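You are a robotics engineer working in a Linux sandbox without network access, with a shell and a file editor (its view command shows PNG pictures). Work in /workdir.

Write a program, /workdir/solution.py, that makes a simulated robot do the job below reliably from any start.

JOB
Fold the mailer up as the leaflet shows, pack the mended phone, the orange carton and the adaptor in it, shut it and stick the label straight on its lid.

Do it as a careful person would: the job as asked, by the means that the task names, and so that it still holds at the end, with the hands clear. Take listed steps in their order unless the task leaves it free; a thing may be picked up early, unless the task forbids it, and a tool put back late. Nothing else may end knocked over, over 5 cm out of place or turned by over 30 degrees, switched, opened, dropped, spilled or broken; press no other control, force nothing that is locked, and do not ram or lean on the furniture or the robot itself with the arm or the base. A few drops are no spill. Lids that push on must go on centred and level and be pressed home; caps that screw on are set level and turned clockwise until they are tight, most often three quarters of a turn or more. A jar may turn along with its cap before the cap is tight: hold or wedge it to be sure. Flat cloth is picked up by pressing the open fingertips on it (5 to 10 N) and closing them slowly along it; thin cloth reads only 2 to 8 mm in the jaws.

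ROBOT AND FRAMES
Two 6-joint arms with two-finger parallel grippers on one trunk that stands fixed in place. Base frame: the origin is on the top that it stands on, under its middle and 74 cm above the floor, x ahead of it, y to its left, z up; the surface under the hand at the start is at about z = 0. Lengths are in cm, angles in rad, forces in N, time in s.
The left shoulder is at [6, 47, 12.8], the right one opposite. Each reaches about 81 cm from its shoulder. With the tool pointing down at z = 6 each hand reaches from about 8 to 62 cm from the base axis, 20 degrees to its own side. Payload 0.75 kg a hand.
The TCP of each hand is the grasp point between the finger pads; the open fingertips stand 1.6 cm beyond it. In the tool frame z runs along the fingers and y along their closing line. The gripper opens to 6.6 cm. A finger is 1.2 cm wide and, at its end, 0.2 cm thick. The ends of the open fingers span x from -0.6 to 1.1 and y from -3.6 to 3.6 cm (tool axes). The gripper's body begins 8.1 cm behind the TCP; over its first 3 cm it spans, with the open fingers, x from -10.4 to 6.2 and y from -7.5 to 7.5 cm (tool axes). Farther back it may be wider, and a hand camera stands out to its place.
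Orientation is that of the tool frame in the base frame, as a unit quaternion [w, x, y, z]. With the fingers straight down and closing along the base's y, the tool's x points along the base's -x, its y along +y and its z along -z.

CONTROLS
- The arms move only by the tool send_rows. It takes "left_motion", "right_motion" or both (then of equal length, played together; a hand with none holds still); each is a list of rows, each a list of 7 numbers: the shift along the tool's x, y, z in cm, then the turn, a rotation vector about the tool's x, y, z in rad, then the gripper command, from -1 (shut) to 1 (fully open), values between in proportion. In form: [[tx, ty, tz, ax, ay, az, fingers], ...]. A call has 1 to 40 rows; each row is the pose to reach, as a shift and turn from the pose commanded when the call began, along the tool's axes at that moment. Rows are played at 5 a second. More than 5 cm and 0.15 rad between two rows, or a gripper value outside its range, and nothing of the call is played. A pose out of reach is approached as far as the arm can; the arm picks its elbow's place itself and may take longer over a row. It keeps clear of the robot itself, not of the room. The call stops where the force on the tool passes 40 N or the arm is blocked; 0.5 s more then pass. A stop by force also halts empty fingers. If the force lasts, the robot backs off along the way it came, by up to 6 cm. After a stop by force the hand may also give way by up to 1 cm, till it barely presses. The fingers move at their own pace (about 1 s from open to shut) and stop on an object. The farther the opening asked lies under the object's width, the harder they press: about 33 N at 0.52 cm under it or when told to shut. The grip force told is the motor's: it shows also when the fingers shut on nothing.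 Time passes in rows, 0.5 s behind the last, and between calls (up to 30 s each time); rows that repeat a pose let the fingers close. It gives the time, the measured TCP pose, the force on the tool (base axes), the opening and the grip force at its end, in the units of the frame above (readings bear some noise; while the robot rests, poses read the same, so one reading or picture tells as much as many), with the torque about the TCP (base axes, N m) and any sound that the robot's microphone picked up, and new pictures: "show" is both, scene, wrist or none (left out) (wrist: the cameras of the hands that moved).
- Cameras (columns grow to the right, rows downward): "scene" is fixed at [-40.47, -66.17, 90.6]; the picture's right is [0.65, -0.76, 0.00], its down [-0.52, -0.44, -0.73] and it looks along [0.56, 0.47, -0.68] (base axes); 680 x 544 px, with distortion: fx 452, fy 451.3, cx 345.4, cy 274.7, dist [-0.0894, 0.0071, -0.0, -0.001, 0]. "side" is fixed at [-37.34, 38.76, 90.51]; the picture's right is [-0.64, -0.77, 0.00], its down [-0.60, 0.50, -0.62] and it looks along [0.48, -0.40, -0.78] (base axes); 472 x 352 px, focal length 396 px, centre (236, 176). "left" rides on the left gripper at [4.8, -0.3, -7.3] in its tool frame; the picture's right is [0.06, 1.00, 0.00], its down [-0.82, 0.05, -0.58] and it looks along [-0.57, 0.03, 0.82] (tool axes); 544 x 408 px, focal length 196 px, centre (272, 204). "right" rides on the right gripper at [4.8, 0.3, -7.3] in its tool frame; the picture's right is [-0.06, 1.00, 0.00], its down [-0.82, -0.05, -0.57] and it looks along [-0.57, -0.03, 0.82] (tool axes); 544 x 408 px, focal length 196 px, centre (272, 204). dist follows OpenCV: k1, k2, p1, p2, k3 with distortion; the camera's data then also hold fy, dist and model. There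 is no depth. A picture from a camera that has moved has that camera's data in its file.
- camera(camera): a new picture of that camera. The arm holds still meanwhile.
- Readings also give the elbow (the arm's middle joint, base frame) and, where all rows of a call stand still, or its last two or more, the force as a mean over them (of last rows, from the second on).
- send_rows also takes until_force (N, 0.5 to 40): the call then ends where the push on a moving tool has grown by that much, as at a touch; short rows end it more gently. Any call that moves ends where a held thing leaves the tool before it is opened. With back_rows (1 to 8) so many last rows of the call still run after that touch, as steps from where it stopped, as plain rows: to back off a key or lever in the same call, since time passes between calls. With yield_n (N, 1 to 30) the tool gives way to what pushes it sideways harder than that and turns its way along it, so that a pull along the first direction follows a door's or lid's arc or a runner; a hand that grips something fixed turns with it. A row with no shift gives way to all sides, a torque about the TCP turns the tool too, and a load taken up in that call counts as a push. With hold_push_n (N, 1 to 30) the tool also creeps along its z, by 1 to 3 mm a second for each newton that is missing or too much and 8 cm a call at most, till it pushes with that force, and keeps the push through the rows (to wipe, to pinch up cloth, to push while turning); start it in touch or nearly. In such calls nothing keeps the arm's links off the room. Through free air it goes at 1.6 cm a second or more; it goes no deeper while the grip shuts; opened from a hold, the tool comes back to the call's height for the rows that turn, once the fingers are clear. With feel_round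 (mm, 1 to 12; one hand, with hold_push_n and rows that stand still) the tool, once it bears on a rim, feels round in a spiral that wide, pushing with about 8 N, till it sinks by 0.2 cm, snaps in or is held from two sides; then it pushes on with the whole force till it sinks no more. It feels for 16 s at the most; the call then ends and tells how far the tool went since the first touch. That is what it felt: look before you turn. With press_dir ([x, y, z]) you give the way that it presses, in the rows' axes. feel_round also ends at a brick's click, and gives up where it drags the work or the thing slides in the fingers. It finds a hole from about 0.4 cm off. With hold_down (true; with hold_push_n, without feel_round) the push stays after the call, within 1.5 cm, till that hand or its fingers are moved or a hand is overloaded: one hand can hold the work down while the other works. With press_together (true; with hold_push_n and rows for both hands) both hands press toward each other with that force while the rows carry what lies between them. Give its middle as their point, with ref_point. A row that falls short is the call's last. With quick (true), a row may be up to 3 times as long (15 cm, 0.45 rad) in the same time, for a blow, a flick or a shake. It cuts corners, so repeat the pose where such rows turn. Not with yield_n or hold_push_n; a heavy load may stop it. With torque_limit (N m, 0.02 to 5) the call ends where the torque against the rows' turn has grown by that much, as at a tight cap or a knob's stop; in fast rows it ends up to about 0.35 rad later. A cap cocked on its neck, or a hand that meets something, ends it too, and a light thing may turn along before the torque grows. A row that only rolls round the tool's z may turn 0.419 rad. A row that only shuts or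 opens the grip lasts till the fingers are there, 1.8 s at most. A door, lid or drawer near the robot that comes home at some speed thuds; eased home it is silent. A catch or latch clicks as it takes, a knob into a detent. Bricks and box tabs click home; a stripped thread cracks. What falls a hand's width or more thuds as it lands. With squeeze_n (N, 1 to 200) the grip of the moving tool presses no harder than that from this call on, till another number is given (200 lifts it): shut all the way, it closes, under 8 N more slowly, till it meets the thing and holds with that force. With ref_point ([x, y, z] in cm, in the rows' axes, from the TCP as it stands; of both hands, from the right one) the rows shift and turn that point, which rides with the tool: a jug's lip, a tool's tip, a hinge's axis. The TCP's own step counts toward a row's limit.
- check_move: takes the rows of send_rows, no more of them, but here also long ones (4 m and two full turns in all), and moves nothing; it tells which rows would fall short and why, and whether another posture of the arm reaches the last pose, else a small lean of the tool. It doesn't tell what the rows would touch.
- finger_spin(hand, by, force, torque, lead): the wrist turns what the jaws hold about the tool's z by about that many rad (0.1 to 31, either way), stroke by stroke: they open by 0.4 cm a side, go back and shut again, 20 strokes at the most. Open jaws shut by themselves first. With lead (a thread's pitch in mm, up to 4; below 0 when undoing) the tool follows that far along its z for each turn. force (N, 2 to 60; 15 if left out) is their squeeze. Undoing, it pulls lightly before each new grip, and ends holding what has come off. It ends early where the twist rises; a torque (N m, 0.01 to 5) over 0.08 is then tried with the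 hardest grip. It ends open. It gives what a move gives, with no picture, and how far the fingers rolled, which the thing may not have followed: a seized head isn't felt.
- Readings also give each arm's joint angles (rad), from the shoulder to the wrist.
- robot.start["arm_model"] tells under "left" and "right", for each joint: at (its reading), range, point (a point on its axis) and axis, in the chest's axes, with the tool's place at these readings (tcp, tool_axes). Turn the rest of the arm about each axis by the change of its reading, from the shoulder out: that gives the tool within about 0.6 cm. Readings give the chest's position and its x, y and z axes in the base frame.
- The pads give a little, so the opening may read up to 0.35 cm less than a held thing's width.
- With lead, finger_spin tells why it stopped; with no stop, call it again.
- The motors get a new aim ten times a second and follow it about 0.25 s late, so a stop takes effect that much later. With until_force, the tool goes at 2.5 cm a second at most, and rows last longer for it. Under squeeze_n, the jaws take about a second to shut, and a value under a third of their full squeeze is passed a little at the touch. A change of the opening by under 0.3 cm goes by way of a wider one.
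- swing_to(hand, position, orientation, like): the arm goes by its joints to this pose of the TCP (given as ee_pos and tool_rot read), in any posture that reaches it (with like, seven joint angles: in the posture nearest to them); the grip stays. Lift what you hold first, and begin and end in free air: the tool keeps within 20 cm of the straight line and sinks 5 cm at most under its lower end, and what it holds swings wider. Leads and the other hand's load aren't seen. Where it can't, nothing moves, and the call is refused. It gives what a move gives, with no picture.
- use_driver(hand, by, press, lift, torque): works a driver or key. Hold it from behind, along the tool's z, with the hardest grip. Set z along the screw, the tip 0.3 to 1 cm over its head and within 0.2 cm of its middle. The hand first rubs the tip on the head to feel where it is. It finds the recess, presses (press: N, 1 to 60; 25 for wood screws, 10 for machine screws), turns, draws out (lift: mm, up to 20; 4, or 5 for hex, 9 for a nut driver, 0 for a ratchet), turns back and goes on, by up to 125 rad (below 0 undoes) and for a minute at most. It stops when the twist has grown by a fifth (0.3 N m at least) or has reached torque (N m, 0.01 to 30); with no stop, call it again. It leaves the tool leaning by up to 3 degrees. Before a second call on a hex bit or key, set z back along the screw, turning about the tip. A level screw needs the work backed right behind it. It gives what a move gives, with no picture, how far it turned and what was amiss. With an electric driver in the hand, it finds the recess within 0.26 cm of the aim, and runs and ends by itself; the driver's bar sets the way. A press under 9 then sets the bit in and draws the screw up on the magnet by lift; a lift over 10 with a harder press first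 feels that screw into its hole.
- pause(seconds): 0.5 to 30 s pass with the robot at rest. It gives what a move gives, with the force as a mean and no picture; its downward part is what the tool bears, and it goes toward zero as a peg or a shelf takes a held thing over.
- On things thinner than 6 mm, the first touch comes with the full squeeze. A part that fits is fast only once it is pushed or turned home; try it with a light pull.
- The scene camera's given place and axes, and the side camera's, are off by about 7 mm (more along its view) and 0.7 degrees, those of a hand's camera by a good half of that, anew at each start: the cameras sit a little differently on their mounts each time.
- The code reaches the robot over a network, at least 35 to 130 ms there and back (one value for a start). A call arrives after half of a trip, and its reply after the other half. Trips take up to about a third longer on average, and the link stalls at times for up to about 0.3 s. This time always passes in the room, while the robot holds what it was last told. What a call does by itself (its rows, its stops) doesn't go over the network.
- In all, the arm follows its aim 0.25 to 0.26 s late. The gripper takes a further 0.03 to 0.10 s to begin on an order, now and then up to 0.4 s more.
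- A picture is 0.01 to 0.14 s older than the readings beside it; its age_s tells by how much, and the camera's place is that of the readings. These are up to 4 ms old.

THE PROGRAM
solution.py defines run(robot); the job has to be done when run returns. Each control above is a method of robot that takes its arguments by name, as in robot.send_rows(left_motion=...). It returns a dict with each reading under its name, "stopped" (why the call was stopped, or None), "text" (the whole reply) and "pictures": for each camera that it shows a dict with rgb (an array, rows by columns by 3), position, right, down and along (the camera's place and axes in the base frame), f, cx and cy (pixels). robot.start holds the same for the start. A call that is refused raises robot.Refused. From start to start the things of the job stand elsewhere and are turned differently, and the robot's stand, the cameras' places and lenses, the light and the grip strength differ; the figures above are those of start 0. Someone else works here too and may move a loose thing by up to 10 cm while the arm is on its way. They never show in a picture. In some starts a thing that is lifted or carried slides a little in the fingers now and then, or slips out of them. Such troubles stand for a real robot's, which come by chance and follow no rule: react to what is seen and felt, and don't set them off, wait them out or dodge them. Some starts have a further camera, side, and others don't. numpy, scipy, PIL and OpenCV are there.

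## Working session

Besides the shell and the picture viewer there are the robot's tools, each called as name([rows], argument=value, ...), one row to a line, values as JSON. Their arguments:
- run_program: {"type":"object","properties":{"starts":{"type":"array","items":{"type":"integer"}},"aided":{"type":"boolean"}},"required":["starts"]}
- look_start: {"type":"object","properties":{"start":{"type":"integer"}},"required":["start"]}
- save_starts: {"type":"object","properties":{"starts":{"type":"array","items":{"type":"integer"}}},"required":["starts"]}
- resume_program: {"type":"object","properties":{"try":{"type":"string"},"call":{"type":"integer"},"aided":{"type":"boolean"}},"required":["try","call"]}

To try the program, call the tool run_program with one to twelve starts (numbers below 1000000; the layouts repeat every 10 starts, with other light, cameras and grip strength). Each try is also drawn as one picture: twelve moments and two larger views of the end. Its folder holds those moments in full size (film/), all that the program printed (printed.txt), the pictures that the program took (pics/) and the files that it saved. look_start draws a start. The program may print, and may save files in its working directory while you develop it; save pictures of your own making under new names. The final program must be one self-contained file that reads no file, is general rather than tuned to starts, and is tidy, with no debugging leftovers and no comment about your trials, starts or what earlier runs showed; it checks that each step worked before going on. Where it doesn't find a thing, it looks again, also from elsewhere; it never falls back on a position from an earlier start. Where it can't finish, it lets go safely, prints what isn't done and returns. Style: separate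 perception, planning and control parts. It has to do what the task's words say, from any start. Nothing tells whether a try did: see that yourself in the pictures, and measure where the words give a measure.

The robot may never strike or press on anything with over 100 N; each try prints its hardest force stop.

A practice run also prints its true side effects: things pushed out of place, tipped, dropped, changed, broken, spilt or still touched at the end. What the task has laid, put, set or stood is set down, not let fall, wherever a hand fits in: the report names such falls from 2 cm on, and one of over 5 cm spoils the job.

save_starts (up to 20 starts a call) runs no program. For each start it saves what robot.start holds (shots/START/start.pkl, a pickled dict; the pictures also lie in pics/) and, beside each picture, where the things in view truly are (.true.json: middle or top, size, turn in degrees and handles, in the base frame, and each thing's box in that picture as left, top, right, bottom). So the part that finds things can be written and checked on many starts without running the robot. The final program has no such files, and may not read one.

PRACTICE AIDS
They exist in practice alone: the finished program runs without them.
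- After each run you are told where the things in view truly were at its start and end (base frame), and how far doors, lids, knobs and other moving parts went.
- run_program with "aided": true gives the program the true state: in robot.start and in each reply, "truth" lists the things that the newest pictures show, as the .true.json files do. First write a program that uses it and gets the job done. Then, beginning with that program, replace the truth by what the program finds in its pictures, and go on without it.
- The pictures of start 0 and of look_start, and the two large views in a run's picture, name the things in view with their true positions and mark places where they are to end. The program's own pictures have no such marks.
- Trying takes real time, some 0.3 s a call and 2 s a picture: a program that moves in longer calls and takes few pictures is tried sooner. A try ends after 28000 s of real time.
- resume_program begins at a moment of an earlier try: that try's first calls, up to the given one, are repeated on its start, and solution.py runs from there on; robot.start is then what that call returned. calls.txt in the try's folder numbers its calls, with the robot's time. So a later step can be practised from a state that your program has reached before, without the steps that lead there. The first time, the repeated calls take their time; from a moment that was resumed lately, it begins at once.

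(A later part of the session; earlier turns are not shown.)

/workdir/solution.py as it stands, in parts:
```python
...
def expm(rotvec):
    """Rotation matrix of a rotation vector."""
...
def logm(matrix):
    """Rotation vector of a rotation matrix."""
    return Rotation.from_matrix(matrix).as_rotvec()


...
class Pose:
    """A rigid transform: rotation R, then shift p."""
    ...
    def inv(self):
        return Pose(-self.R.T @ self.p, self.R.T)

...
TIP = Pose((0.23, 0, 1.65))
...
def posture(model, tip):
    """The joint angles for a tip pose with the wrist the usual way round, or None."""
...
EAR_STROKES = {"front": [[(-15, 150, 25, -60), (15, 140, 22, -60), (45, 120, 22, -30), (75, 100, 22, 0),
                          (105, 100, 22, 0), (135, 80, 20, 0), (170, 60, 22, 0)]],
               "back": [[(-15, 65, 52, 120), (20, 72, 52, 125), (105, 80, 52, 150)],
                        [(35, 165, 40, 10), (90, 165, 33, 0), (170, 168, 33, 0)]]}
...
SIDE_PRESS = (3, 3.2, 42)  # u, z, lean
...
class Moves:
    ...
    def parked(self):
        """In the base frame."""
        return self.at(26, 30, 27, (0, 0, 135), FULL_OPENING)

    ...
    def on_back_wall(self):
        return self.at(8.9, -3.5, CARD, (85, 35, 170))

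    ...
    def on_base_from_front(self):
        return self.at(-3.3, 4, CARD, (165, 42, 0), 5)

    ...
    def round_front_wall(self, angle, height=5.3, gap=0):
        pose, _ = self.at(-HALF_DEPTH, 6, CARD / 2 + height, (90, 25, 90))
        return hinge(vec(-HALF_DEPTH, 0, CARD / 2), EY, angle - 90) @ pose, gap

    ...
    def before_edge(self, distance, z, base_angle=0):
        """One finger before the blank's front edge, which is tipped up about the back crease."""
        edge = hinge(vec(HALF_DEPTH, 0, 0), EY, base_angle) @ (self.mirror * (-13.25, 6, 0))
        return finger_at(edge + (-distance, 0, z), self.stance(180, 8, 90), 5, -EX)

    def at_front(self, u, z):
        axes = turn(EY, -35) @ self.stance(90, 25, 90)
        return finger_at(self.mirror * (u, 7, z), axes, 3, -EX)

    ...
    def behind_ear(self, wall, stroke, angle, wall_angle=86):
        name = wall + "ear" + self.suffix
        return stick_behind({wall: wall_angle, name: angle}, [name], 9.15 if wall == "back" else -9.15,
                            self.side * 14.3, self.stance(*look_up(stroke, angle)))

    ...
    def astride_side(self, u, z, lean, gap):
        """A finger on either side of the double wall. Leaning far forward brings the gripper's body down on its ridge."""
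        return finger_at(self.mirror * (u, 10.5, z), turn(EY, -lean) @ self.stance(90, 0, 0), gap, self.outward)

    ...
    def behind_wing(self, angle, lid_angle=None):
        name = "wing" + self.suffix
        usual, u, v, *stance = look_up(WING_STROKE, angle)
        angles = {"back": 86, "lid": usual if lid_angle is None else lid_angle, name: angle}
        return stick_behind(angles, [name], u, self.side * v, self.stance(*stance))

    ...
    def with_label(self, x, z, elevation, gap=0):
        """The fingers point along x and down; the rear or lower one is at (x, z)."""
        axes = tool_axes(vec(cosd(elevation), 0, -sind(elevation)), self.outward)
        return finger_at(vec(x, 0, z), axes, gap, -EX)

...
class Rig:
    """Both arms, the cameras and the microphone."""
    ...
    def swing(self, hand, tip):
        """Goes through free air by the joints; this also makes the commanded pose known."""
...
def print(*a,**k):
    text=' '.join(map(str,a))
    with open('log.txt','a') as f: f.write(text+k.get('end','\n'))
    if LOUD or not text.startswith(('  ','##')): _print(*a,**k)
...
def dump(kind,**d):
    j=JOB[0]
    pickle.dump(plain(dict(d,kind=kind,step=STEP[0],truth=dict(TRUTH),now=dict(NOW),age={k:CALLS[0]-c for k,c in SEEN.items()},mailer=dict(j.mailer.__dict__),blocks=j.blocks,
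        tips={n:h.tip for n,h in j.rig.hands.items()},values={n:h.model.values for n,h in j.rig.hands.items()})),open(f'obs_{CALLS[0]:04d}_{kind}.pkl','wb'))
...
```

```bash
cd /workdir && cat src/27_things.py; cat off.py offv.py; cat /tmp/t6.py
```

```text
# ---- the things to pack, and the label ----

ON_A_PLANE = (2, 2, 0.01, 0.001, 0.001, 0.3)


def rectangle(back, front, half_width):
    return np.array([(back, -half_width, 0), (front, -half_width, 0), (front, half_width, 0), (back, half_width, 0)], float)


def rim_of(corners, sides=(0, 1, 2, 3), count=14):
    """Points on a rectangle's sides, short of its corners, and the sides' outsides."""
    ends = [(corners[k], corners[(k + 1) % 4]) for k in sides]
    points = [a + (b - a) * share for a, b in ends for share in np.linspace(0.13, 0.87, count)]
    return np.array(points), np.repeat([np.cross(unit(b - a), EZ) for a, b in ends], count, axis=0)


def match_pattern(views, images, centre, half, inside, around, yaws, allowed=None):
    """Where, in the level square round `centre`, the images are high on one rectangle and low in a larger one round it.

    Gives its pose, and the contrast summed over the views.
    """
    scale, size = 3, int(np.linalg.norm(around, axis=1).max()) + 1
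    half += size
    evidence = np.float32(sum(sample(image, top_view(view, centre, half, scale, centre[2]), 0) for view, image in zip(views, images)))
    ticks = np.arange(len(evidence) - 2 * size * scale) / scale - half + size
    mask = allowed and np.uint8(allowed(centre[0] + ticks[None, :], centre[1] + ticks[:, None]))
    best = None
    for yaw in yaws:
        inner, outer = (np.float32(cv2.fillPoly(np.zeros((2 * size * scale + 1,) * 2, np.uint8), [
            ((flat_pose(size, size, yaw) @ corners)[:, :2] * scale * 16).round().astype(np.int32)], 1, shift=4)) for corners in (inside, around))
        ring = outer * (1 - inner)
        scores = cv2.matchTemplate(evidence, inner / inner.sum() - ring / ring.sum(), cv2.TM_CCORR)
        _, score, _, place = cv2.minMaxLoc(scores, mask)
        if best is None or score > best[1]:
            best = flat_pose(*centre[:2] + ticks[list(place)], yaw, centre[2]), score
    return best


def fit_outline(views, images, frame, rim, height, spreads, reaches=(1.3, 0.9, 0.6, 0.5)):
    """Moves a frame until the outline of a block in it lies where the images fall from high to low.

    The rim is that of the block's top. Also gives the share of the outline that was found.
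    """
    points, outward = rim
    x, steps = np.zeros(6), np.linspace(-1.2, 1.2, 49)
    for reach in reaches:
        matches, numbers = [], []
        for view, image in zip(views, images):
            camera = (frame @ Pose().nudged(x)).inv() @ view.pose
            edge = points - height * np.outer(((camera.p - points) * outward).sum(1) > 0, EZ)
            pixels, normal = view.normals(edge, np.cross(EZ, outward), outward, camera)
            width = max(reach * view.focal[0] / max(view.depth(edge, camera).mean(), 4), 2.5)
            inner, outer = (sample(image, pixels[:, None] + normal[:, None] * (width * steps[:, None] + k)) for k in (-1.2, 1.2))
            step, strength = best_step(np.nan_to_num(inner - outer), steps)
            good = (strength > 0.3) & (view.depth(edge, camera) > 2)
            matches.append((view, edge[good], (pixels + normal * width * step[:, None])[good], normal[good] / width))
            numbers.append(np.flatnonzero(good))

        def residuals(d):
            return np.concatenate([((view.project(frame @ Pose().nudged(d) @ edge) - found) * across).sum(1)
                                   for view, edge, found, across in matches])

        x, _, r = robust_fit(residuals, x, 0.3, np.diag(vec(*spreads) ** -2.0))
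    return frame @ Pose().nudged(x), len(set(np.concatenate(numbers)[np.abs(r) < 0.55])) / len(points)


def colour_of(name, view, mailer):
    """Near 1 where a picture has this thing's colour.

    The phone is grey inside a blue frame. In a glare the orange carton is paler than card.
    """
    if name == "phone":
        blue = np.float32(ramp(view.yellow, -0.28, -0.4) * (view.red > 20))
        return np.maximum(ramp(view.yellow, -0.06, -0.2), ramp(view.yellow, 0.02, -0.06) * view.not_red) * cv2.dilate(blue, np.ones((55, 55) if view.name in HANDS else (9, 9)))
    if name == "carton":
        bright, green = view.over_table(np.log(view.red), 5.2), view.over_table(view.green, -0.55)
        orange = ramp(view.yellow, 0.24, 0.36) * ramp(green, 0.22, 0.12) * ramp(bright, -0.5, -0.3)
        pale = np.maximum(ramp(view.yellow, -0.14, -0.06), 0.7 * view.white) * ramp(bright, -0.18, 0)
        apart = 1 - cv2.dilate(covered(view, mailer.edges()), np.ones((15, 15) if view.name in HANDS else (7, 7)))
        return np.maximum(orange, 0.8 * pale * apart) * view.not_red
    return view.white


def among_the_things(x, y):
    return (x > -3) & (x < 54) & (y > -30) & (y < 58) & ((x < 47.5) | (y < 27)) & ((x < 36) | (y > -22))


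def locate_item(name, views, mailer, near=None):
    """A thing that lies flat, anywhere on the table or close to the block `near`; None if it is not seen.

    All pictures may suggest a place, but the hand's pictures have to bear it out.
    """
    size, close = ITEMS[name], [view for view in views if view.name in HANDS]
    top, colours = rectangle(-size[0] / 2, size[0] / 2, size[1] / 2), {view: colour_of(name, view, mailer) for view in views}
    centre, half = (near.pose.p + size[2] / 2 * EZ, 12) if near else (vec(25, 14, size[2]), 44)
    solid = [np.maximum(colours[view], view.not_red * ~view.card) for view in close]
    for group in (views, close):
        guess, contrast = match_pattern(group, [colours[view] for view in group], centre, half, top, top + 1.5 * np.sign(top),
                                        range(0, 180, 6), among_the_things)
        pose, found = max((fit_outline(close, solid, guess @ flat_pose(0, 0, yaw), rim_of(top), size[2], ON_A_PLANE)
                           for yaw in ((0, 30, -30, 90) if name == "adaptor" else (0,))), key=lambda fit: fit[1])
        DEBUG.append((contrast, found))
        if contrast > 0.5 and found > 0.65:
            return Block(pose.shifted(-size[2] / 2 * EZ), size)
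    return None


def lies_in_box(name, view, mailer):
    """Whether a picture from above the open box shows this thing on its floor."""
    def inside(x, y):
        local = mailer.pose.inv() @ np.stack(np.broadcast_arrays(x, y, 0), -1)
        return (np.abs(local[..., :2]) < (HALF_DEPTH - 1.5, HALF_WIDTH - 2.5)).all(-1)

    size = ITEMS[name]
    top = rectangle(-size[0] / 2, size[0] / 2, size[1] / 2)
    _, contrast = match_pattern([view], [colour_of(name, view, mailer)], mailer.pose @ vec(0, 0, CARD + size[2]), 10,
                                top, top + 1.5 * np.sign(top), range(0, 180, 10), inside)
    DEBUG.append((contrast,))
    return contrast > 0.3


def locate_label(views, near=None):
    """The label's pose on its feeder, with x away from the end that overhangs; None if it is not seen.

    The overhanging end may be bent, so only the rest counts.
    """
    views = [view for view in views if view.name in HANDS]
    images, rest = [view.white for view in views], rectangle(-1.2, LABEL[0] / 2, LABEL[1] / 2)
    on_dark = [view.white - 0.5 * (1 - view.white) * view.not_red * ~view.card for view in views]
    centre, half, yaws = (near.p, 4, near.yaw + np.arange(-20, 21, 4)) if near else (vec(25, -38, FEEDER[2]), 22, range(-80, 81, 5))
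    guess, contrast = match_pattern(views, on_dark, centre, half, rest, rectangle(-1.2, 9, FEEDER[1] / 2 - 0.5), yaws)
    pose, found = fit_outline(views, images, guess, rim_of(rest, (0, 1, 2)), 0, ON_A_PLANE)
    DEBUG.append((contrast, found))
    return pose if contrast > 0.9 and found > 0.75 else None


def locate_held_label(views, tip):
    """How far the label stands out of the fingers, and its shift and turn between them; None if it is not there."""
    images, flat = [view.white for view in views], tip @ Pose(R=np.column_stack([EZ, EX, EY]))
    fits = [(*fit_outline(views, images, flat @ Pose(R=turn(EY, droop)), rim_of(rectangle(0.5, free, LABEL[1] / 2), (0, 1, 2)), 0,
                          (1.5, 1.5, 0.2, 0.08, 0.2, 0.2)), free) for free in (5.5, 7.5) for droop in (-15, 0, 15)]
    pose, found, free = max(fits, key=lambda fit: fit[1])
    held = flat.inv() @ pose
    DEBUG.append((found, held.p, np.degrees(logm(held.R))))
    return (free + held.p[0], Pose((held.p[1], 0, 0), turn(EY, held.yaw))) if found > 0.7 else None


def locate_stuck_label(views, lid):
    """The label's pose in the frame `lid`, which is where it should lie; None if it does not lie flat there."""
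    images, whole = [view.white for view in views], rectangle(-LABEL[0] / 2, LABEL[0] / 2, LABEL[1] / 2)
    guess, _ = match_pattern(views, images, lid.p, 5, whole, whole + 1.5 * np.sign(whole), lid.yaw + np.arange(-40, 41, 5))
    pose, found = fit_outline(views, images, guess, rim_of(whole), 0, (2, 2, 0.3, 0.02, 0.02, 0.3))
    DEBUG.append((found,))
    return lid.inv() @ pose if found > 0.7 else None


DEBUG = []
import glob,pickle,json,time
exec(''.join(open(f).read() for f in sorted(glob.glob('/workdir/src/[0-5]*.py'))))
np.set_printoptions(precision=2, suppress=True, linewidth=200)
START=pickle.load(open('/workdir/shots/2/start.pkl','rb'))
HH={n:Hand(START,n) for n in HANDS}
INAMES={'mended phone':'phone','orange carton':'carton','adaptor':'adaptor'}
def truth_of(s):
    T={}
    for k in (s%10,s%10+10):
        for f in glob.glob(f'/workdir/shots/{k}/pics/*.true.json'):
            for t in json.load(open(f))['things']: T.setdefault(t['name'],t)
    return T
def layout(s):
    T=truth_of(s); m=T['mailer']; l=T['label']; F=flat_pose(*l['centre'][:2],l['yaw']+90)
    return flat_pose(*m['centre'][:2],m['yaw']+90),{v:Block.standing(*T[k]['centre'][:2],T[k]['yaw']+90,ITEMS[v]) for k,v in INAMES.items()},F
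def gp(room,balls,n=3,but=('table',)):
    g=room.gaps(balls); return ' '.join(f'{k} {g[k]:.1f}' for k in sorted((k for k in g if k not in but),key=g.get)[:n])
exec(open('/workdir/off.py').read())
STUB=open('/workdir/dev/stub.py').read(); exec(STUB[STUB.index('SHORT={'):STUB.index('PREV=[None]')]); exec(STUB[STUB.index('def true_mailer'):STUB.index('JOB=[None]')])
def load(f):
    global TRUTH,NOW
    d=unplain(pickle.load(open(f,'rb'))); TRUTH,NOW=d['truth'],d['now']; return d
def obs(pattern,kind='*'): return sorted(glob.glob(f'/workdir/runs/{pattern}/obs_*_{kind}.pkl'))
def tag(f): return f.split('/')[-2].replace('_start','_')+':'+f.split('/')[-1][4:8]
def draw_model(im,v,P,A,col=(0,255,0),k=1):
    for n,p in panel_poses(A).items():
        pts=P@p@OUTLINES[n]
        for a,b in zip(pts,np.roll(pts,-1,0)):
            q=np.linspace(a,b,8); ok=v.depth(q)>1; px=((v.project(q)+.5)*k-.5)
            for i in range(7):
                if ok[i] and ok[i+1]: cv2.line(im,tuple((px[i]*8).astype(int).tolist()),tuple((px[i+1]*8).astype(int).tolist()),col,1,cv2.LINE_AA,3)
def crop(v,im,P,k=1,size=(320,240)):
    if v.name not in HANDS:
        c=v.project(P@vec(3,0,6))*k; h=int(v.focal[0]*30/v.depth(P.p)*k); x,y=int(c[0]),int(c[1]); im=np.pad(im,((400,400),(400,400),(0,0)))[400+y-h*3//4:400+y+h*3//4,400+x-h:400+x+h]
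    return cv2.resize(im,size,interpolation=cv2.INTER_AREA if im.shape[1]>size[0] else cv2.INTER_CUBIC)
exec(open('/workdir/offv.py').read())
rows=[]
for f in obs('*','held'):
    d=load(f); tip=d['args'][0]; c=tip.inv()@vec(*TRUTH['label']['centre'])
    prev=[g for g in obs(f.split('/')[-2],'track') if g<f][-1]; V=load(prev)['views']
    for cams in (['left'],['left','scene'],['left','scene','side']):
        DEBUG.clear(); R=locate_held_label([v for v in V if v.name in cams],tip)
        print(tag(f),len(cams),c,R and (round(R[0],1),R[1].p[0].round(2),np.degrees(logm(R[1].R))[1].round(1)),DEBUG[0])
for f in ['098_start103/obs_0537','098_start106/obs_0546','098_start107/obs_0556']:
    g=obs(f.split('/')[0],'track')[-1]; d=load(g); P,A=true_mailer(); lid=P@Pose((LID_MIDDLE,0,LID_TOP)); DEBUG.clear()
    R=locate_stuck_label(d['views'],lid); print(tag(g),R and (R.p,R.yaw),DEBUG,lid.inv()@vec(*TRUTH['label']['centre']),wrap(TRUTH['label']['yaw']-P.yaw,180))
```

```bash
cd /workdir && cat runs/105_start114/log.txt | cut -c1-260 | tail -50; ls runs/105_start114 | head -30; sed -n 100,135p runs/105_start114/calls.txt | cut -c1-250
```

```text
## 0 find the mailer and the th c0 0s
   find_blank (array([17., -6.,  0.]), np.float64(0.0)) 2.103754825125746
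   label None  [1.12 0.4 ]
   label (array([ 29.9, -33.3,   7.5]), 2) ERR [0.49 0.2 ] 2 [1.89 1.  ]
   phone (array([ 5.8, 23.2,  0.8]), 11) ERR [0.24 0.01] 1 [1.85 0.75]
   carton (array([15.3, 33. ,  0.8]), 42) ERR [0.11 0.32] 0 [2.03 1.  ]
   adaptor (array([32.5, 15.7,  1. ]), 12) ERR [-0.7   0.07] 0 [1.61 0.98]
## 1 bring the mailer to its pl c40 52s
   phone (array([ 5.8, 23.4,  0.8]), 11) ERR [0.18 0.15] 1 [0.83 1.  ]
   adaptor (array([32.5, 15.5,  1. ]), 12) ERR [-0.73 -0.07] 0 [0.83 0.96]
  c66 [17.5 -6.2] 0 t0   [t11] ERR [0.21 0.25] 0.0 
  c74 [25.8 -1.5] -4 t0   [t11] ERR [0.17 0.15] -0.3 
## 2 lift the front edge c74 115s
  c83 [25.8 -1.4] -4 t0   [t12] ERR [0.09 0.18] -0.2 
  c97 [25.75 -1.19] -5 t13 back=13 outerR=3 base=13  [t12] ERR [0.16 0.16] 0.5 
## 3 crease the front wall c97 147s
   >> call 106 right hand out of reach, approached as far as the arm can: row 6 (row 6: the arm would mee
crease the front wall: a move ended early: out of reach.
  c118 [26.   -0.08] -5 t15 front=26  [s11] ERR [0.14 0.1 ] -0.1 
## 4 fold the back wall c118 174s
  c124 [26.   -0.08] -5 t15   [t12] ERR [0.19 0.05] -0.1 
   >> call 128 right hand out of reach, approached as far as the arm can: row 1 (row 1: the arm would mee
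fold the back wall: a move ended early: out of reach.
   >> call 134 right hand out of reach, approached as far as the arm can: row 4 (row 4: the arm would mee
While standing back: a move ended early: out of reach.
  c140 [26.   -0.18] -5 t15   [s11] ERR [0.12 0.17] -0.1 
  c147 [26.   -0.18] -5 t15   [t12] ERR [0.19 0.14] -0.1 
   >> call 151 right hand out of reach, approached as far as the arm can: row 1 (row 1: the arm would mee
fold the back wall: a move ended early: out of reach.
   >> call 157 right hand out of reach, approached as far as the arm can: row 4 (row 4: the arm would mee
While standing back: a move ended early: out of reach.
  c163 [26.   -0.18] -5 t14   [s11] ERR [0.13 0.17] -0.0 
  c170 [26.   -0.18] -5 t14   [t12] ERR [0.18 0.1 ] -0.0 
   >> call 174 right hand out of reach, approached as far as the arm can: row 1 (row 1: the arm would mee
fold the back wall: a move ended early: out of reach.
   >> call 180 right hand out of reach, approached as far as the arm can: row 4 (row 4: the arm would mee
While standing back: a move ended early: out of reach.
  c186 [26.   -0.18] -5 t14   [s11] ERR [0.09 0.13] -0.0 
GIVEN UP 3 tries did not do it
mended phone [ 0.7 33.9  0.8] 66 0 [0.0, 1.6]; orange carton [-13.7  31.7   0.8] -43 0 [0.0, 1.6]; adaptor [ 7.1 40.4  1.1] 81 0 [0.0, 2.1]; label [  6.2 -33.    7.5] -85 0 [7.4, 7.6]; 
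calls.txt
film
film.png
log.txt
obs_0034_label.pkl
obs_0036_label.pkl
obs_0040_itemadaptor.pkl
obs_0040_itemcarton.pkl
obs_0040_itemphone.pkl
obs_0042_itemphone.pkl
obs_0052_itemadaptor.pkl
obs_0066_track.pkl
obs_0074_track.pkl
obs_0083_track.pkl
obs_0097_track.pkl
obs_0118_search.pkl
obs_0124_track.pkl
obs_0140_search.pkl
obs_0147_track.pkl
obs_0163_search.pkl
obs_0170_track.pkl
obs_0186_search.pkl
pics
printed.txt
solution.py
state_00.pkl
state_01.pkl
state_02.pkl
state_03.pkl
state_04.pkl
100 153.5 s send_rows
101 155.3 s send_rows
102 156.3 s send_rows
103 157.2 s send_rows
104 158.2 s send_rows
105 159.7 s send_rows
106 161.5 s send_rows
107 162.5 s send_rows
108 163.8 s send_rows
109 166.4 s send_rows
110 167.2 s swing_to
111 168.2 s send_rows
112 169.6 s send_rows
113 173.2 s send_rows
114 174.0 s swing_to
115 174.0 s camera
116 174.1 s camera
117 174.2 s camera
118 174.2 s camera
119 177.9 s send_rows
120 181.8 s send_rows
121 181.8 s camera
122 181.8 s camera
123 181.9 s camera
124 181.9 s camera
125 188.2 s send_rows
126 189.1 s send_rows
127 190.1 s send_rows
128 190.8 s send_rows
129 191.8 s send_rows
130 193.1 s send_rows
131 196.3 s send_rows
132 197.1 s swing_to
133 198.1 s send_rows
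134 199.4 s send_rows
135 204.9 s send_rows
```

```bash
cd /workdir && cat runs/105_start119/log.txt | cut -c1-260 | tail -30; echo; cat runs/105_start111/log.txt | cut -c1-220 | head -70
```

```text
## 0 find the mailer and the th c0 0s
   find_blank (array([24. , -3.5,  0. ]), np.float64(-27.0)) 2.61114812347324
   label (array([ 26.1, -40. ,   7.5]), 27) ERR [-0.21  0.18] -0 [1.41 1.  ]
   phone (array([ 6.4, 25.7,  0.8]), 11) ERR [-0.06  0.05] 0 [1.82 0.75]
   carton (array([30.3, 26.8,  0.8]), 7) ERR [ 0.04 -0.14] 0 [2.1 1. ]
   adaptor (array([18.9, 19.5,  1. ]), 175) ERR [-0.8  -0.05] 4 [2.14 0.77]
## 1 bring the mailer to its pl c38 51s
   adaptor (array([18.7, 19.5,  1. ]), 171) ERR [-0.99 -0.06] -0 [0.89 0.98]
bring the mailer to its place for the walls: the left hand has no way to [43.8  1.9  5. ].
  c58 [24.7 -4. ] -28 t0   [s8] ERR [-0.38 -0.03] -0.1 
bring the mailer to its place for the walls: the left hand has no way to [43.7  1.9  5. ].
  c68 [24.7 -4. ] -28 t0   [s8] ERR [-0.39 -0.03] -0.1 
bring the mailer to its place for the walls: the left hand has no way to [43.7  1.9  5. ].
  c78 [24.7 -4. ] -28 t0   [s8] ERR [-0.39 -0.03] -0.1 
GIVEN UP 3 tries did not do it
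mended phone [-29.7  17.9   0.8] -51 0 [0.0, 1.6]; orange carton [-9.3 30.1  0.8] -55 0 [0.0, 1.6]; adaptor [-12.8  38.2   1.1] -86 0 [0.0, 2.1]; label [ 18.8 -31.    7.5] -35 0 [7.4, 7.6]; 

## 0 find the mailer and the th c0 0s
   find_blank (array([ 21. , -12.5,   0. ]), np.float64(21.0)) 2.292318074457316
   label (array([ 26.5, -48.5,   7.5]), -8) ERR [0.36 0.23] 0 [1.39 1.  ]
   phone (array([ 4.9, 24.4,  0.8]), 0) ERR [-0.23 -0.1 ] 0 [1.61 1.  ]
   carton (array([20.9, 25.8,  0.8]), 163) ERR [-0.17  0.06] 2 [1.8  0.98]
   adaptor (array([25.9, 18.4,  1. ]), 171) ERR [-0.97  0.26] 1 [2.31 0.93]
## 1 bring the mailer to its pl c38 54s
   carton (array([20.9, 25.8,  0.8]), 162) ERR [-0.24  0.08] 1 [0.76 1.  ]
   adaptor (array([25.7, 18.4,  1. ]), 170) ERR [-1.16  0.29] 0 [0.9  0.95]
  c64 [ 22.3 -12.7] 22 t0   [t6] ERR [-0.08  0.05] 0.4 
  c72 [25.3 -3.8] 1 t0   [t7] ERR [-0.17  0.12] -0.2 
## 2 lift the front edge c72 110s
  c81 [25.2 -3.7] 1 t0   [t6] ERR [-0.03 -0.04] 0.0 
  c95 [25.3 -3.6] 0 t1   [t6] ERR [-0.14  0.01] 0.8 
lift the front edge: not yet as it should be.
  c105 [25.3 -3.6] 0 t1   [s7] ERR [-0.27  0.11] 0.6 
  c114 [25.3 -3.5] 0 t1   [t6] ERR [-0.17 -0.03] 0.8 
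  c128 [25.23 -3.3 ] 0 t14 back=14 outerR=3 base=14  [t6] ERR [-0.05 -0.03] 0.5 
## 3 crease the front wall c128 188s
  c141 [25.3 -3.3] 0 t0 front=27  [t6] ERR [-0.02 -0.08] 0.7 
## 4 fold the back wall c141 205s
  c147 [25.3 -3.2] 0 t14 base=15  [t8] ERR [0.02 0.06] 0.5 
  c155 [25.3 -3.3] 0 t0   [t8] ERR [ 0.   -0.02] 0.8 
   >> call 159 stopped in row 3 (right hand): the force on the tool passed its limit at 40 N (the reading [[5.8, 0.3, 19.2], [6.2, 4.5, 23.6]] -> [[-4.9, 9.1, 2.9], [0.3, 3.1, 2.3]]
fold the back wall: a move ended early: stopped in row 3 (right hand): the force on the tool passed its limit at 40 N (the readings are from after the stop); the commanded pose is now the measured one.
  c171 [23.8 -2.4] 9 t0 wingL=8 back=72  [s8] ERR [-0.25  0.08] 0.1 
## 5 fold the front wall c171 248s
  c177 [23.8 -2.4] 9 t0   [t8] ERR [-0.08  0.17] 0.3 
  c185 [23.8 -2.4] 9 t0   [t6] ERR [-0.07  0.04] 0.3 
  c194 [25.6 -1.9] 13 t0 back=68 front=68  [t6] ERR [-0.07  0.06] 0.2 
## 6 prop the back wall c194 277s
  c204 [25.4 -1.9] 14 t0 front=86  [t8] ERR [-0.08  0.2 ] 0.5 
  c209 [25.4 -3.1] -1 t1   [t8] ERR [-0.12  0.27] 0.5 
  c222 [25.2 -3.1] -2 t0   [t6] ERR [-0.09 -0.02] 0.3 
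  c227 [25.5 -3.3] 0 t1   [t6] ERR [-0.13  0.03] 0.8 
  c233 [25.3 -3.1] -1 t0   [t6] ERR [-0.08 -0.01] 1.0 
  c242 [25.4 -3.1] 0 t0 back=82 backearR=-60  [t6] ERR [-0.13 -0.03] 0.1 
## 7 turn the left back ear in c242 344s
  c258 [25.3 -3.2] 0 t1 backearL=57  [t7] ERR [-0.05  0.07] 0.8 
  c267 [25.3 -3.3] 0 t1 backearL=94  [t7] ERR [-0.1   0.13] 0.7 
## 8 turn the left front ear in c267 388s
  c277 [25.3 -3.4] 1 t1 frontearL=92  [t6] ERR [-0.08  0.14] 0.0 
## 9 roll the left side over c277 404s
  c288 [25.1 -5.3] 0 t2 back=77 front=89 topL=4 innerL=4  [t6] ERR [-0.08  0.19] 0.3 
  c293 [25.1 -5.3] 0 t0 back=84 front=92  [t6] ERR [-0.3   0.05] 0.2 
  c300 [25.1 -5.3] 0 t0 front=88 outerL=90 topL=46 innerL=12  [t6] ERR [-0.2   0.09] 0.4 
  c305 [25.3 -5.5] -1 t0 backearL=89 topL=92 innerL=59 frontearL=90  [t7] ERR [-0.55  0.03] 0.9 backearL+5 innerL+6
   >> call 310 heard: click, click
  c317 [25.3 -5.5] -1 t0 topL=84 innerL=95  [t7] ERR [-0.14 -0.03] 0.7 
## 10 bring the mailer to its pl c317 446s
  c330 [25.2 -5.5] -1 t1   [t6] ERR [-0.15  0.1 ] 0.3 
  c335 [23.1  4.9] 0 t0   [t7] ERR [-0.14 -0.03] 0.6 
## 11 turn the right back ear in c335 468s
  c345 [23.   5.2] 0 t1 backearR=55  [t7] ERR [-0.07  0.05] 0.5 
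  c354 [23.   5.2] 0 t0 backearR=94  [t7] ERR [-0.16  0.06] 0.1 
## 12 turn the right front ear i c354 502s
  c364 [23.1  5.6] 0 t0 frontearR=94  [t7] ERR [-0.21  0.04] 0.5 
## 13 roll the right side over c364 519s
  c375 [23.   5.9] 0 t1 outerR=5 topR=3 innerR=3  [t7] ERR [-0.2   0.03] 0.0 
  c380 [22.9  5.9] -1 t0   [t7] ERR [-0.17  0.03] 0.5 
  c387 [22.5  6. ] -3 t0 outerR=90 topR=46 innerR=10  [t7] ERR [-0.09  0.02] 0.7 
  c392 [22.8  6.3] -1 t0 backearR=89 topR=89 innerR=60 frontearR=90  [t7] ERR [-0.35  0.03] -0.3 
   >> call 397 heard: click, click
  c404 [22.9  6.3] -1 t0 innerR=91  [t7] ERR [-0.35  0.12] 0.1 
## 14 fold the right wing c404 559s
  c416 [23.   7.1] -1 t0 lid=-4 wingR=93  [t7] ERR [-0.2   0.01] 0.8 
## 15 fold the left wing c416 588s
  c434 [22.9  6.8] -1 t0 wingL=96 lid=-8  [t6] ERR [-0.1   0.08] 0.7 lid+7
## 16 fold the tuck flap c434 623s
  c440 [22.89  6.8 ] 0 t3 base=3  [t8] ERR [-0.16  0.05] -0.2 
```

```bash
cd /workdir && grep -n "meet" runs/105_start114/printed.txt | head; ls runs/105_start114/pics | sed -n 1,200p | tr '\n' ' '; grep -rl "meet" runs/*/log.txt runs/*/printed.txt 2>/dev/null | head -20; cat show.py
```

```text
000_left.json 000_left.png 000_right.json 000_right.png 000_scene.json 000_scene.png 000_side.json 000_side.png 003_scene.json 003_scene.png 004_side.json 004_side.png 005_left.json 005_left.png 006_right.json 006_right.png 008_left.json 008_left.png 011_left.json 011_left.png 013_left.json 013_left.png 016_left.json 016_left.png 019_left.json 019_left.png 023_right.json 023_right.png 025_right.json 025_right.png 028_right.json 028_right.png 030_right.json 030_right.png 033_right.json 033_right.png 035_scene.json 035_scene.png 036_side.json 036_side.png 037_scene.json 037_scene.png 038_side.json 038_side.png 040_right.json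 040_right.png 042_right.json 042_right.png 043_scene.json 043_scene.png 044_side.json 044_side.png 046_left.json 046_left.png 049_left.json 049_left.png 062_left.json 062_left.png 077_scene.json 077_scene.png 078_side.json 078_side.png 079_left.json 079_left.png 080_right.json 080_right.png 086_scene.json 086_scene.png 087_side.json 087_side.png 088_left.json 088_left.png 089_right.json 089_right.png 097_scene.json 097_scene.png 098_side.json 098_side.png 099_left.json 099_left.png 100_right.json 100_right.png 113_scene.json 113_scene.png 114_side.json 114_side.png 115_left.json 115_left.png 116_right.json 116_right.png 137_scene.json 137_scene.png 138_side.json 138_side.png 139_left.json 139_left.png 140_right.json 140_right.png 143_scene.json 143_scene.png 144_side.json 144_side.png 145_left.json 145_left.png 146_right.json 146_right.png 161_scene.json 161_scene.png 162_side.json 162_side.png 163_left.json 163_left.png 164_right.json 164_right.png 168_scene.json 168_scene.png 169_side.json 169_side.png 170_left.json 170_left.png 171_right.json 171_right.png 186_scene.json 186_scene.png 187_side.json 187_side.png 188_left.json 188_left.png 189_right.json 189_right.png 193_scene.json 193_scene.png 194_side.json 194_side.png 195_left.json 195_left.png 196_right.json 196_right.png 210_scene.json 210_scene.png 211_side.json 211_side.png 212_left.json 212_left.png 213_right.json 213_right.png runs/018_start4/printed.txt
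runs/020_start4/printed.txt
runs/067_start2/printed.txt
runs/068_start2/printed.txt
runs/085_start5/printed.txt
import sys,pickle,cv2,numpy as np
# usage: show.py run cams scale calls...
run,cams,scale=sys.argv[1],sys.argv[2].split(','),float(sys.argv[3])
import glob
rows=[]
for c in sys.argv[4:]:
    f=sorted(glob.glob(f'/workdir/runs/{run}/obs_{int(c):04d}_*.pkl'))[0]; d=pickle.load(open(f,'rb'))
    ims=[]
    for v in d['views']:
        if v[1]['name'] in cams:
            im=cv2.imdecode(v[1]['png'],1)[...,::-1]
            if v[1]['name']=='scene': im=im[120:390,230:590]
            if v[1]['name']=='side': im=im[30:240,80:360]
            im=cv2.resize(im,(int(544*scale),int(408*scale)),interpolation=cv2.INTER_CUBIC if im.shape[1]<544*scale else cv2.INTER_AREA).copy(); cv2.putText(im,f'{c} {v[1]["name"]}',(4,14),0,.5,(0,255,255),1); ims.append(im)
    rows.append(np.hstack(ims))
w=max(r.shape[1] for r in rows)
cv2.imwrite('/workdir/pics/a.png',np.vstack([np.pad(r,((0,0),(0,w-r.shape[1]),(0,0))) for r in rows]))
```

View /workdir/runs/105_start114/film.png

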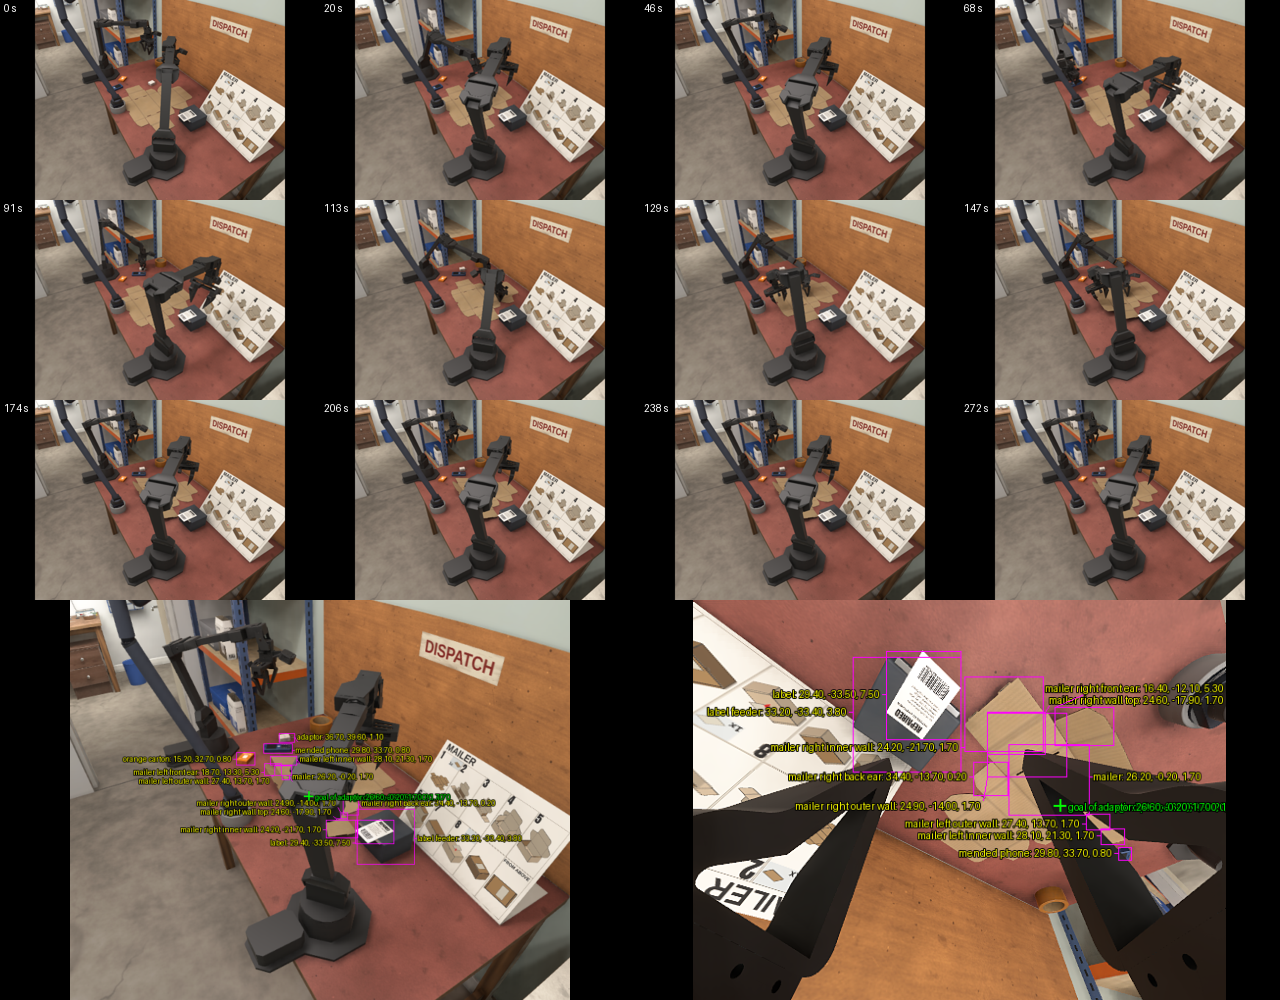

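```bash
cd /workdir && grep -h "meet" runs/018_start4/printed.txt runs/067_start2/printed.txt runs/085_start5/printed.txt | cut -c1-400 | head -5
cat src/[0-5]*.py > solution.py; cat >> solution.py <<'EOF'
import pickle
def run(robot):
    rig=Rig(robot); rnd=np.random.default_rng(0); out=[]
    for h in rig.hands.values(): rig.swing(h,h.moves.parked()[0])
    for h in rig.hands.values():
        m=h.moves
        keys=[m.at_front(-15,3),m.on_base_from_front(),m.before_edge(1,0),m.astride_side(*SIDE_PRESS,3.6),m.with_label(0,10,42),m.behind_ear('back',EAR_STROKES['back'][1],90),m.behind_wing(176),m.round_front_wall(87,9,3),m.on_back_wall()]
        for k in range(110):
            pose,gap=keys[k%len(keys)]; R=expm(rnd.normal(0,.12,3))@pose.R
            y,z=h.side*rnd.uniform(-8,12),rnd.uniform(0,14); g=rnd.choice([-1.,0.,1.])
            tips=[Pose((x,y,z),R) for x in np.linspace(26,0,39)]
            q=posture(h.model,tips[0])
            if q is None: continue
            rows=[]
            for t in tips:
                s=h.aim.inv()@t@TIP.inv(); rows.append([*s.p.tolist(),*logm(s.R).tolist(),float(g)])
            try: r=robot.check_move(**{h.name+'_motion':rows})
            except robot.Refused as e: print('refused',e); continue
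            if k<3: print(r['text'])
            out.append((h.name,k%len(keys),y,z,R,g,r['text']))
    pickle.dump((robot.start,out),open('probe.pkl','wb'))
EOF
```

```text
   >> call 36 right hand out of reach, approached as far as the arm can: row 1 (row 1: the arm would meet the robot's body; short by 0.4 cm and 0.0 rad)
   >> call 362 left hand out of reach, approached as far as the arm can: row 21 (row 21: the arm would meet the robot's body; short by 0.7 cm and 0.035 rad) | stopped in row 21 (left hand): the arm was blocked (arm near the robot's body); the commanded pose is now the measured one
   >> call 294 left hand out of reach, approached as far as the arm can: row 4 (row 4: the arm would meet
```

run_program(starts=[114], aided=true)

```text
start 114: the program ran to its end; ended at 14 s after 221 calls; force stops 0; side effects: none; picture: runs/106_start114/film.png
truly, at the start (base frame, cm): mailer middle [17.5, -6.2, 0.2], turned -90.0 degrees; mended phone middle [5.6, 23.2, 0.8], turned -80.0 degrees; mailer inside top [17.9, -6.2, 0.3], turned -90.0 degrees; orange carton middle [15.2, 32.7, 0.8], turned -48.0 degrees; adaptor middle [33.2, 15.6, 1.1], turned -78.0 degrees; label middle [29.4, -33.5, 7.5], turned -90.0 degrees; mailer lid middle [36.8, -6.2, 0.2], turned to -0.0 degrees (shut 90.0, open 0.0); mailer back wall middle [27.3, -6.2, 0.2], turned to -0.0 degrees (shut 90.0, open 0.0); mailer tuck flap middle [46.0, -6.2, 0.2], turned to -0.0 degrees (shut 90.0, open 0.0); mailer left lid wing middle [36.8, 5.7, 0.2], turned to 0.0 degrees (shut 90.0, open 0.0); mailer right lid wing middle [36.8, -18.0, 0.2], turned to 0.0 degrees (shut 90.0, open 0.0); mailer left back ear middle [27.1, 6.6, 0.2], turned to 0.0 degrees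 (shut 90.0, open 0.0); mailer right back ear middle [27.1, -18.9, 0.2], turned to 0.0 degrees (shut 90.0, open 0.0); mailer left inner wall middle [17.6, 15.5, 0.2], turned to 0.0 degrees (shut 90.0, open 0.0); mailer left outer wall middle [17.6, 7.7, 0.2], turned to 0.0 degrees (shut 90.0, open 0.0); mailer right outer wall middle [17.5, -20.1, 0.2], turned to 0.0 degrees (shut 90.0, open 0.0)
truly, at the end (base frame, cm): mailer middle [17.5, -6.2, 0.2], turned -90.0 degrees; mended phone middle [5.6, 23.2, 0.8], turned -80.0 degrees; mailer inside top [17.9, -6.2, 0.3], turned -90.0 degrees; orange carton middle [15.2, 32.7, 0.8], turned -48.0 degrees; adaptor middle [33.2, 15.6, 1.1], turned -78.0 degrees; label middle [29.4, -33.5, 7.5], turned -90.0 degrees; label feeder middle [33.2, -33.4, 3.8], turned -90.0 degrees; mailer right inner wall middle [17.5, -27.8, 0.2], turned to 0.0 degrees (shut 90.0, open 0.0); mailer right wall top middle [17.5, -23.9, 0.2], turned to 0.0 degrees (shut 90.0, open 0.0); mailer right back ear middle [27.1, -18.9, 0.2], turned to 0.0 degrees (shut 90.0, open 0.0); mailer right outer wall middle [17.5, -20.1, 0.2], turned to 0.0 degrees (shut 90.0, open 0.0); mailer right lid wing middle [36.8, -18.0, 0.2], turned to 0.0 degrees (shut 90.0, open 0.0); mailer left inner wall middle [17.6, 15.5, 0.2], turned to 0.0 degrees (shut 90.0, open 0.0); mailer left wall top middle [17.6, 11.6, 0.2], turned to 0.0 degrees (shut 90.0, open 0.0); mailer right front ear middle [8.0, -18.9, 0.2], turned to -0.0 degrees (shut 90.0, open 0.0); mailer left back ear middle [27.1, 6.6, 0.2], turned to 0.0 degrees (shut 90.0, open 0.0)
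truly, parts that move: mailer lid turns from 90 (shut) to 0 (open) degrees: -0 at the start, -0 to -0 on the way, -0 at the end; mailer back wall turns from 90 (shut) to 0 (open) degrees: -0 at the start, -0 to -0 on the way, -0 at the end; mailer tuck flap turns from 90 (shut) to 0 (open) degrees: -0 at the start, -0 to -0 on the way, -0 at the end; mailer left lid wing turns from 90 (shut) to 0 (open) degrees: 0 at the start, 0 to 0 on the way, 0 at the end; mailer right lid wing turns from 90 (shut) to 0 (open) degrees: 0 at the start, 0 to 0 on the way, 0 at the end; mailer left back ear turns from 90 (shut) to 0 (open) degrees: 0 at the start, 0 to 0 on the way, 0 at the end; mailer right back ear turns from 90 (shut) to 0 (open) degrees: 0 at the start, 0 to 0 on the way, 0 at the end; mailer left inner wall turns from 90 (shut) to 0 (open) degrees: 0 at the start, 0 to 0 on the way, 0 at the end
left hand would fall short: row 23, 24, 25, 26, 27, 28, 29, 30, 31, 32, 33, 34, 35, 36, 37, 38, 39 (row 23: the arm would meet the robot's body; short by 0.5 cm and 0.0 rad; no clear posture reaches the last pose from here)
every row is in reach
left hand would fall short: row 25, 26, 27, 28, 29, 30, 31, 32, 33, 34, 35, 36, 37, 38, 39 (row 25: the arm would meet the robot's body; short by 0.6 cm and 0.0 rad; no clear posture reaches the last pose from here; it does with the tool turned by [0.0, -0.262, 0.0] rad about the base axes)
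right hand would fall short: row 22, 23, 24, 25, 26, 27, 28, 29, 30, 31, 32, 33, 34, 35, 36, 37, 38, 39 (row 22: the arm would meet the robot's body; short by 0.3 cm and 0.0 rad; another posture of the arm reaches the last pose)
right hand would fall short: row 15, 16, 17, 18, 19, 20, 21, 22, 23, 24, 25, 26, 27, 28, 29, 30, 31, 32, 33, 34, 35, 36, 37, 38, 39 (row 15: the arm would meet the robot's body; short by 0.4 cm and 0.0 rad; no clear posture reaches the last pose from here)
right hand would fall short: row 33, 34, 35, 36, 37, 38, 39 (row 33: the arm would meet the robot's body; short by 0.4 cm and 0.0 rad; no clear posture reaches the last pose from here; it does with the tool turned by [0.035, 0.524, 0.0] rad about the base axes)
```

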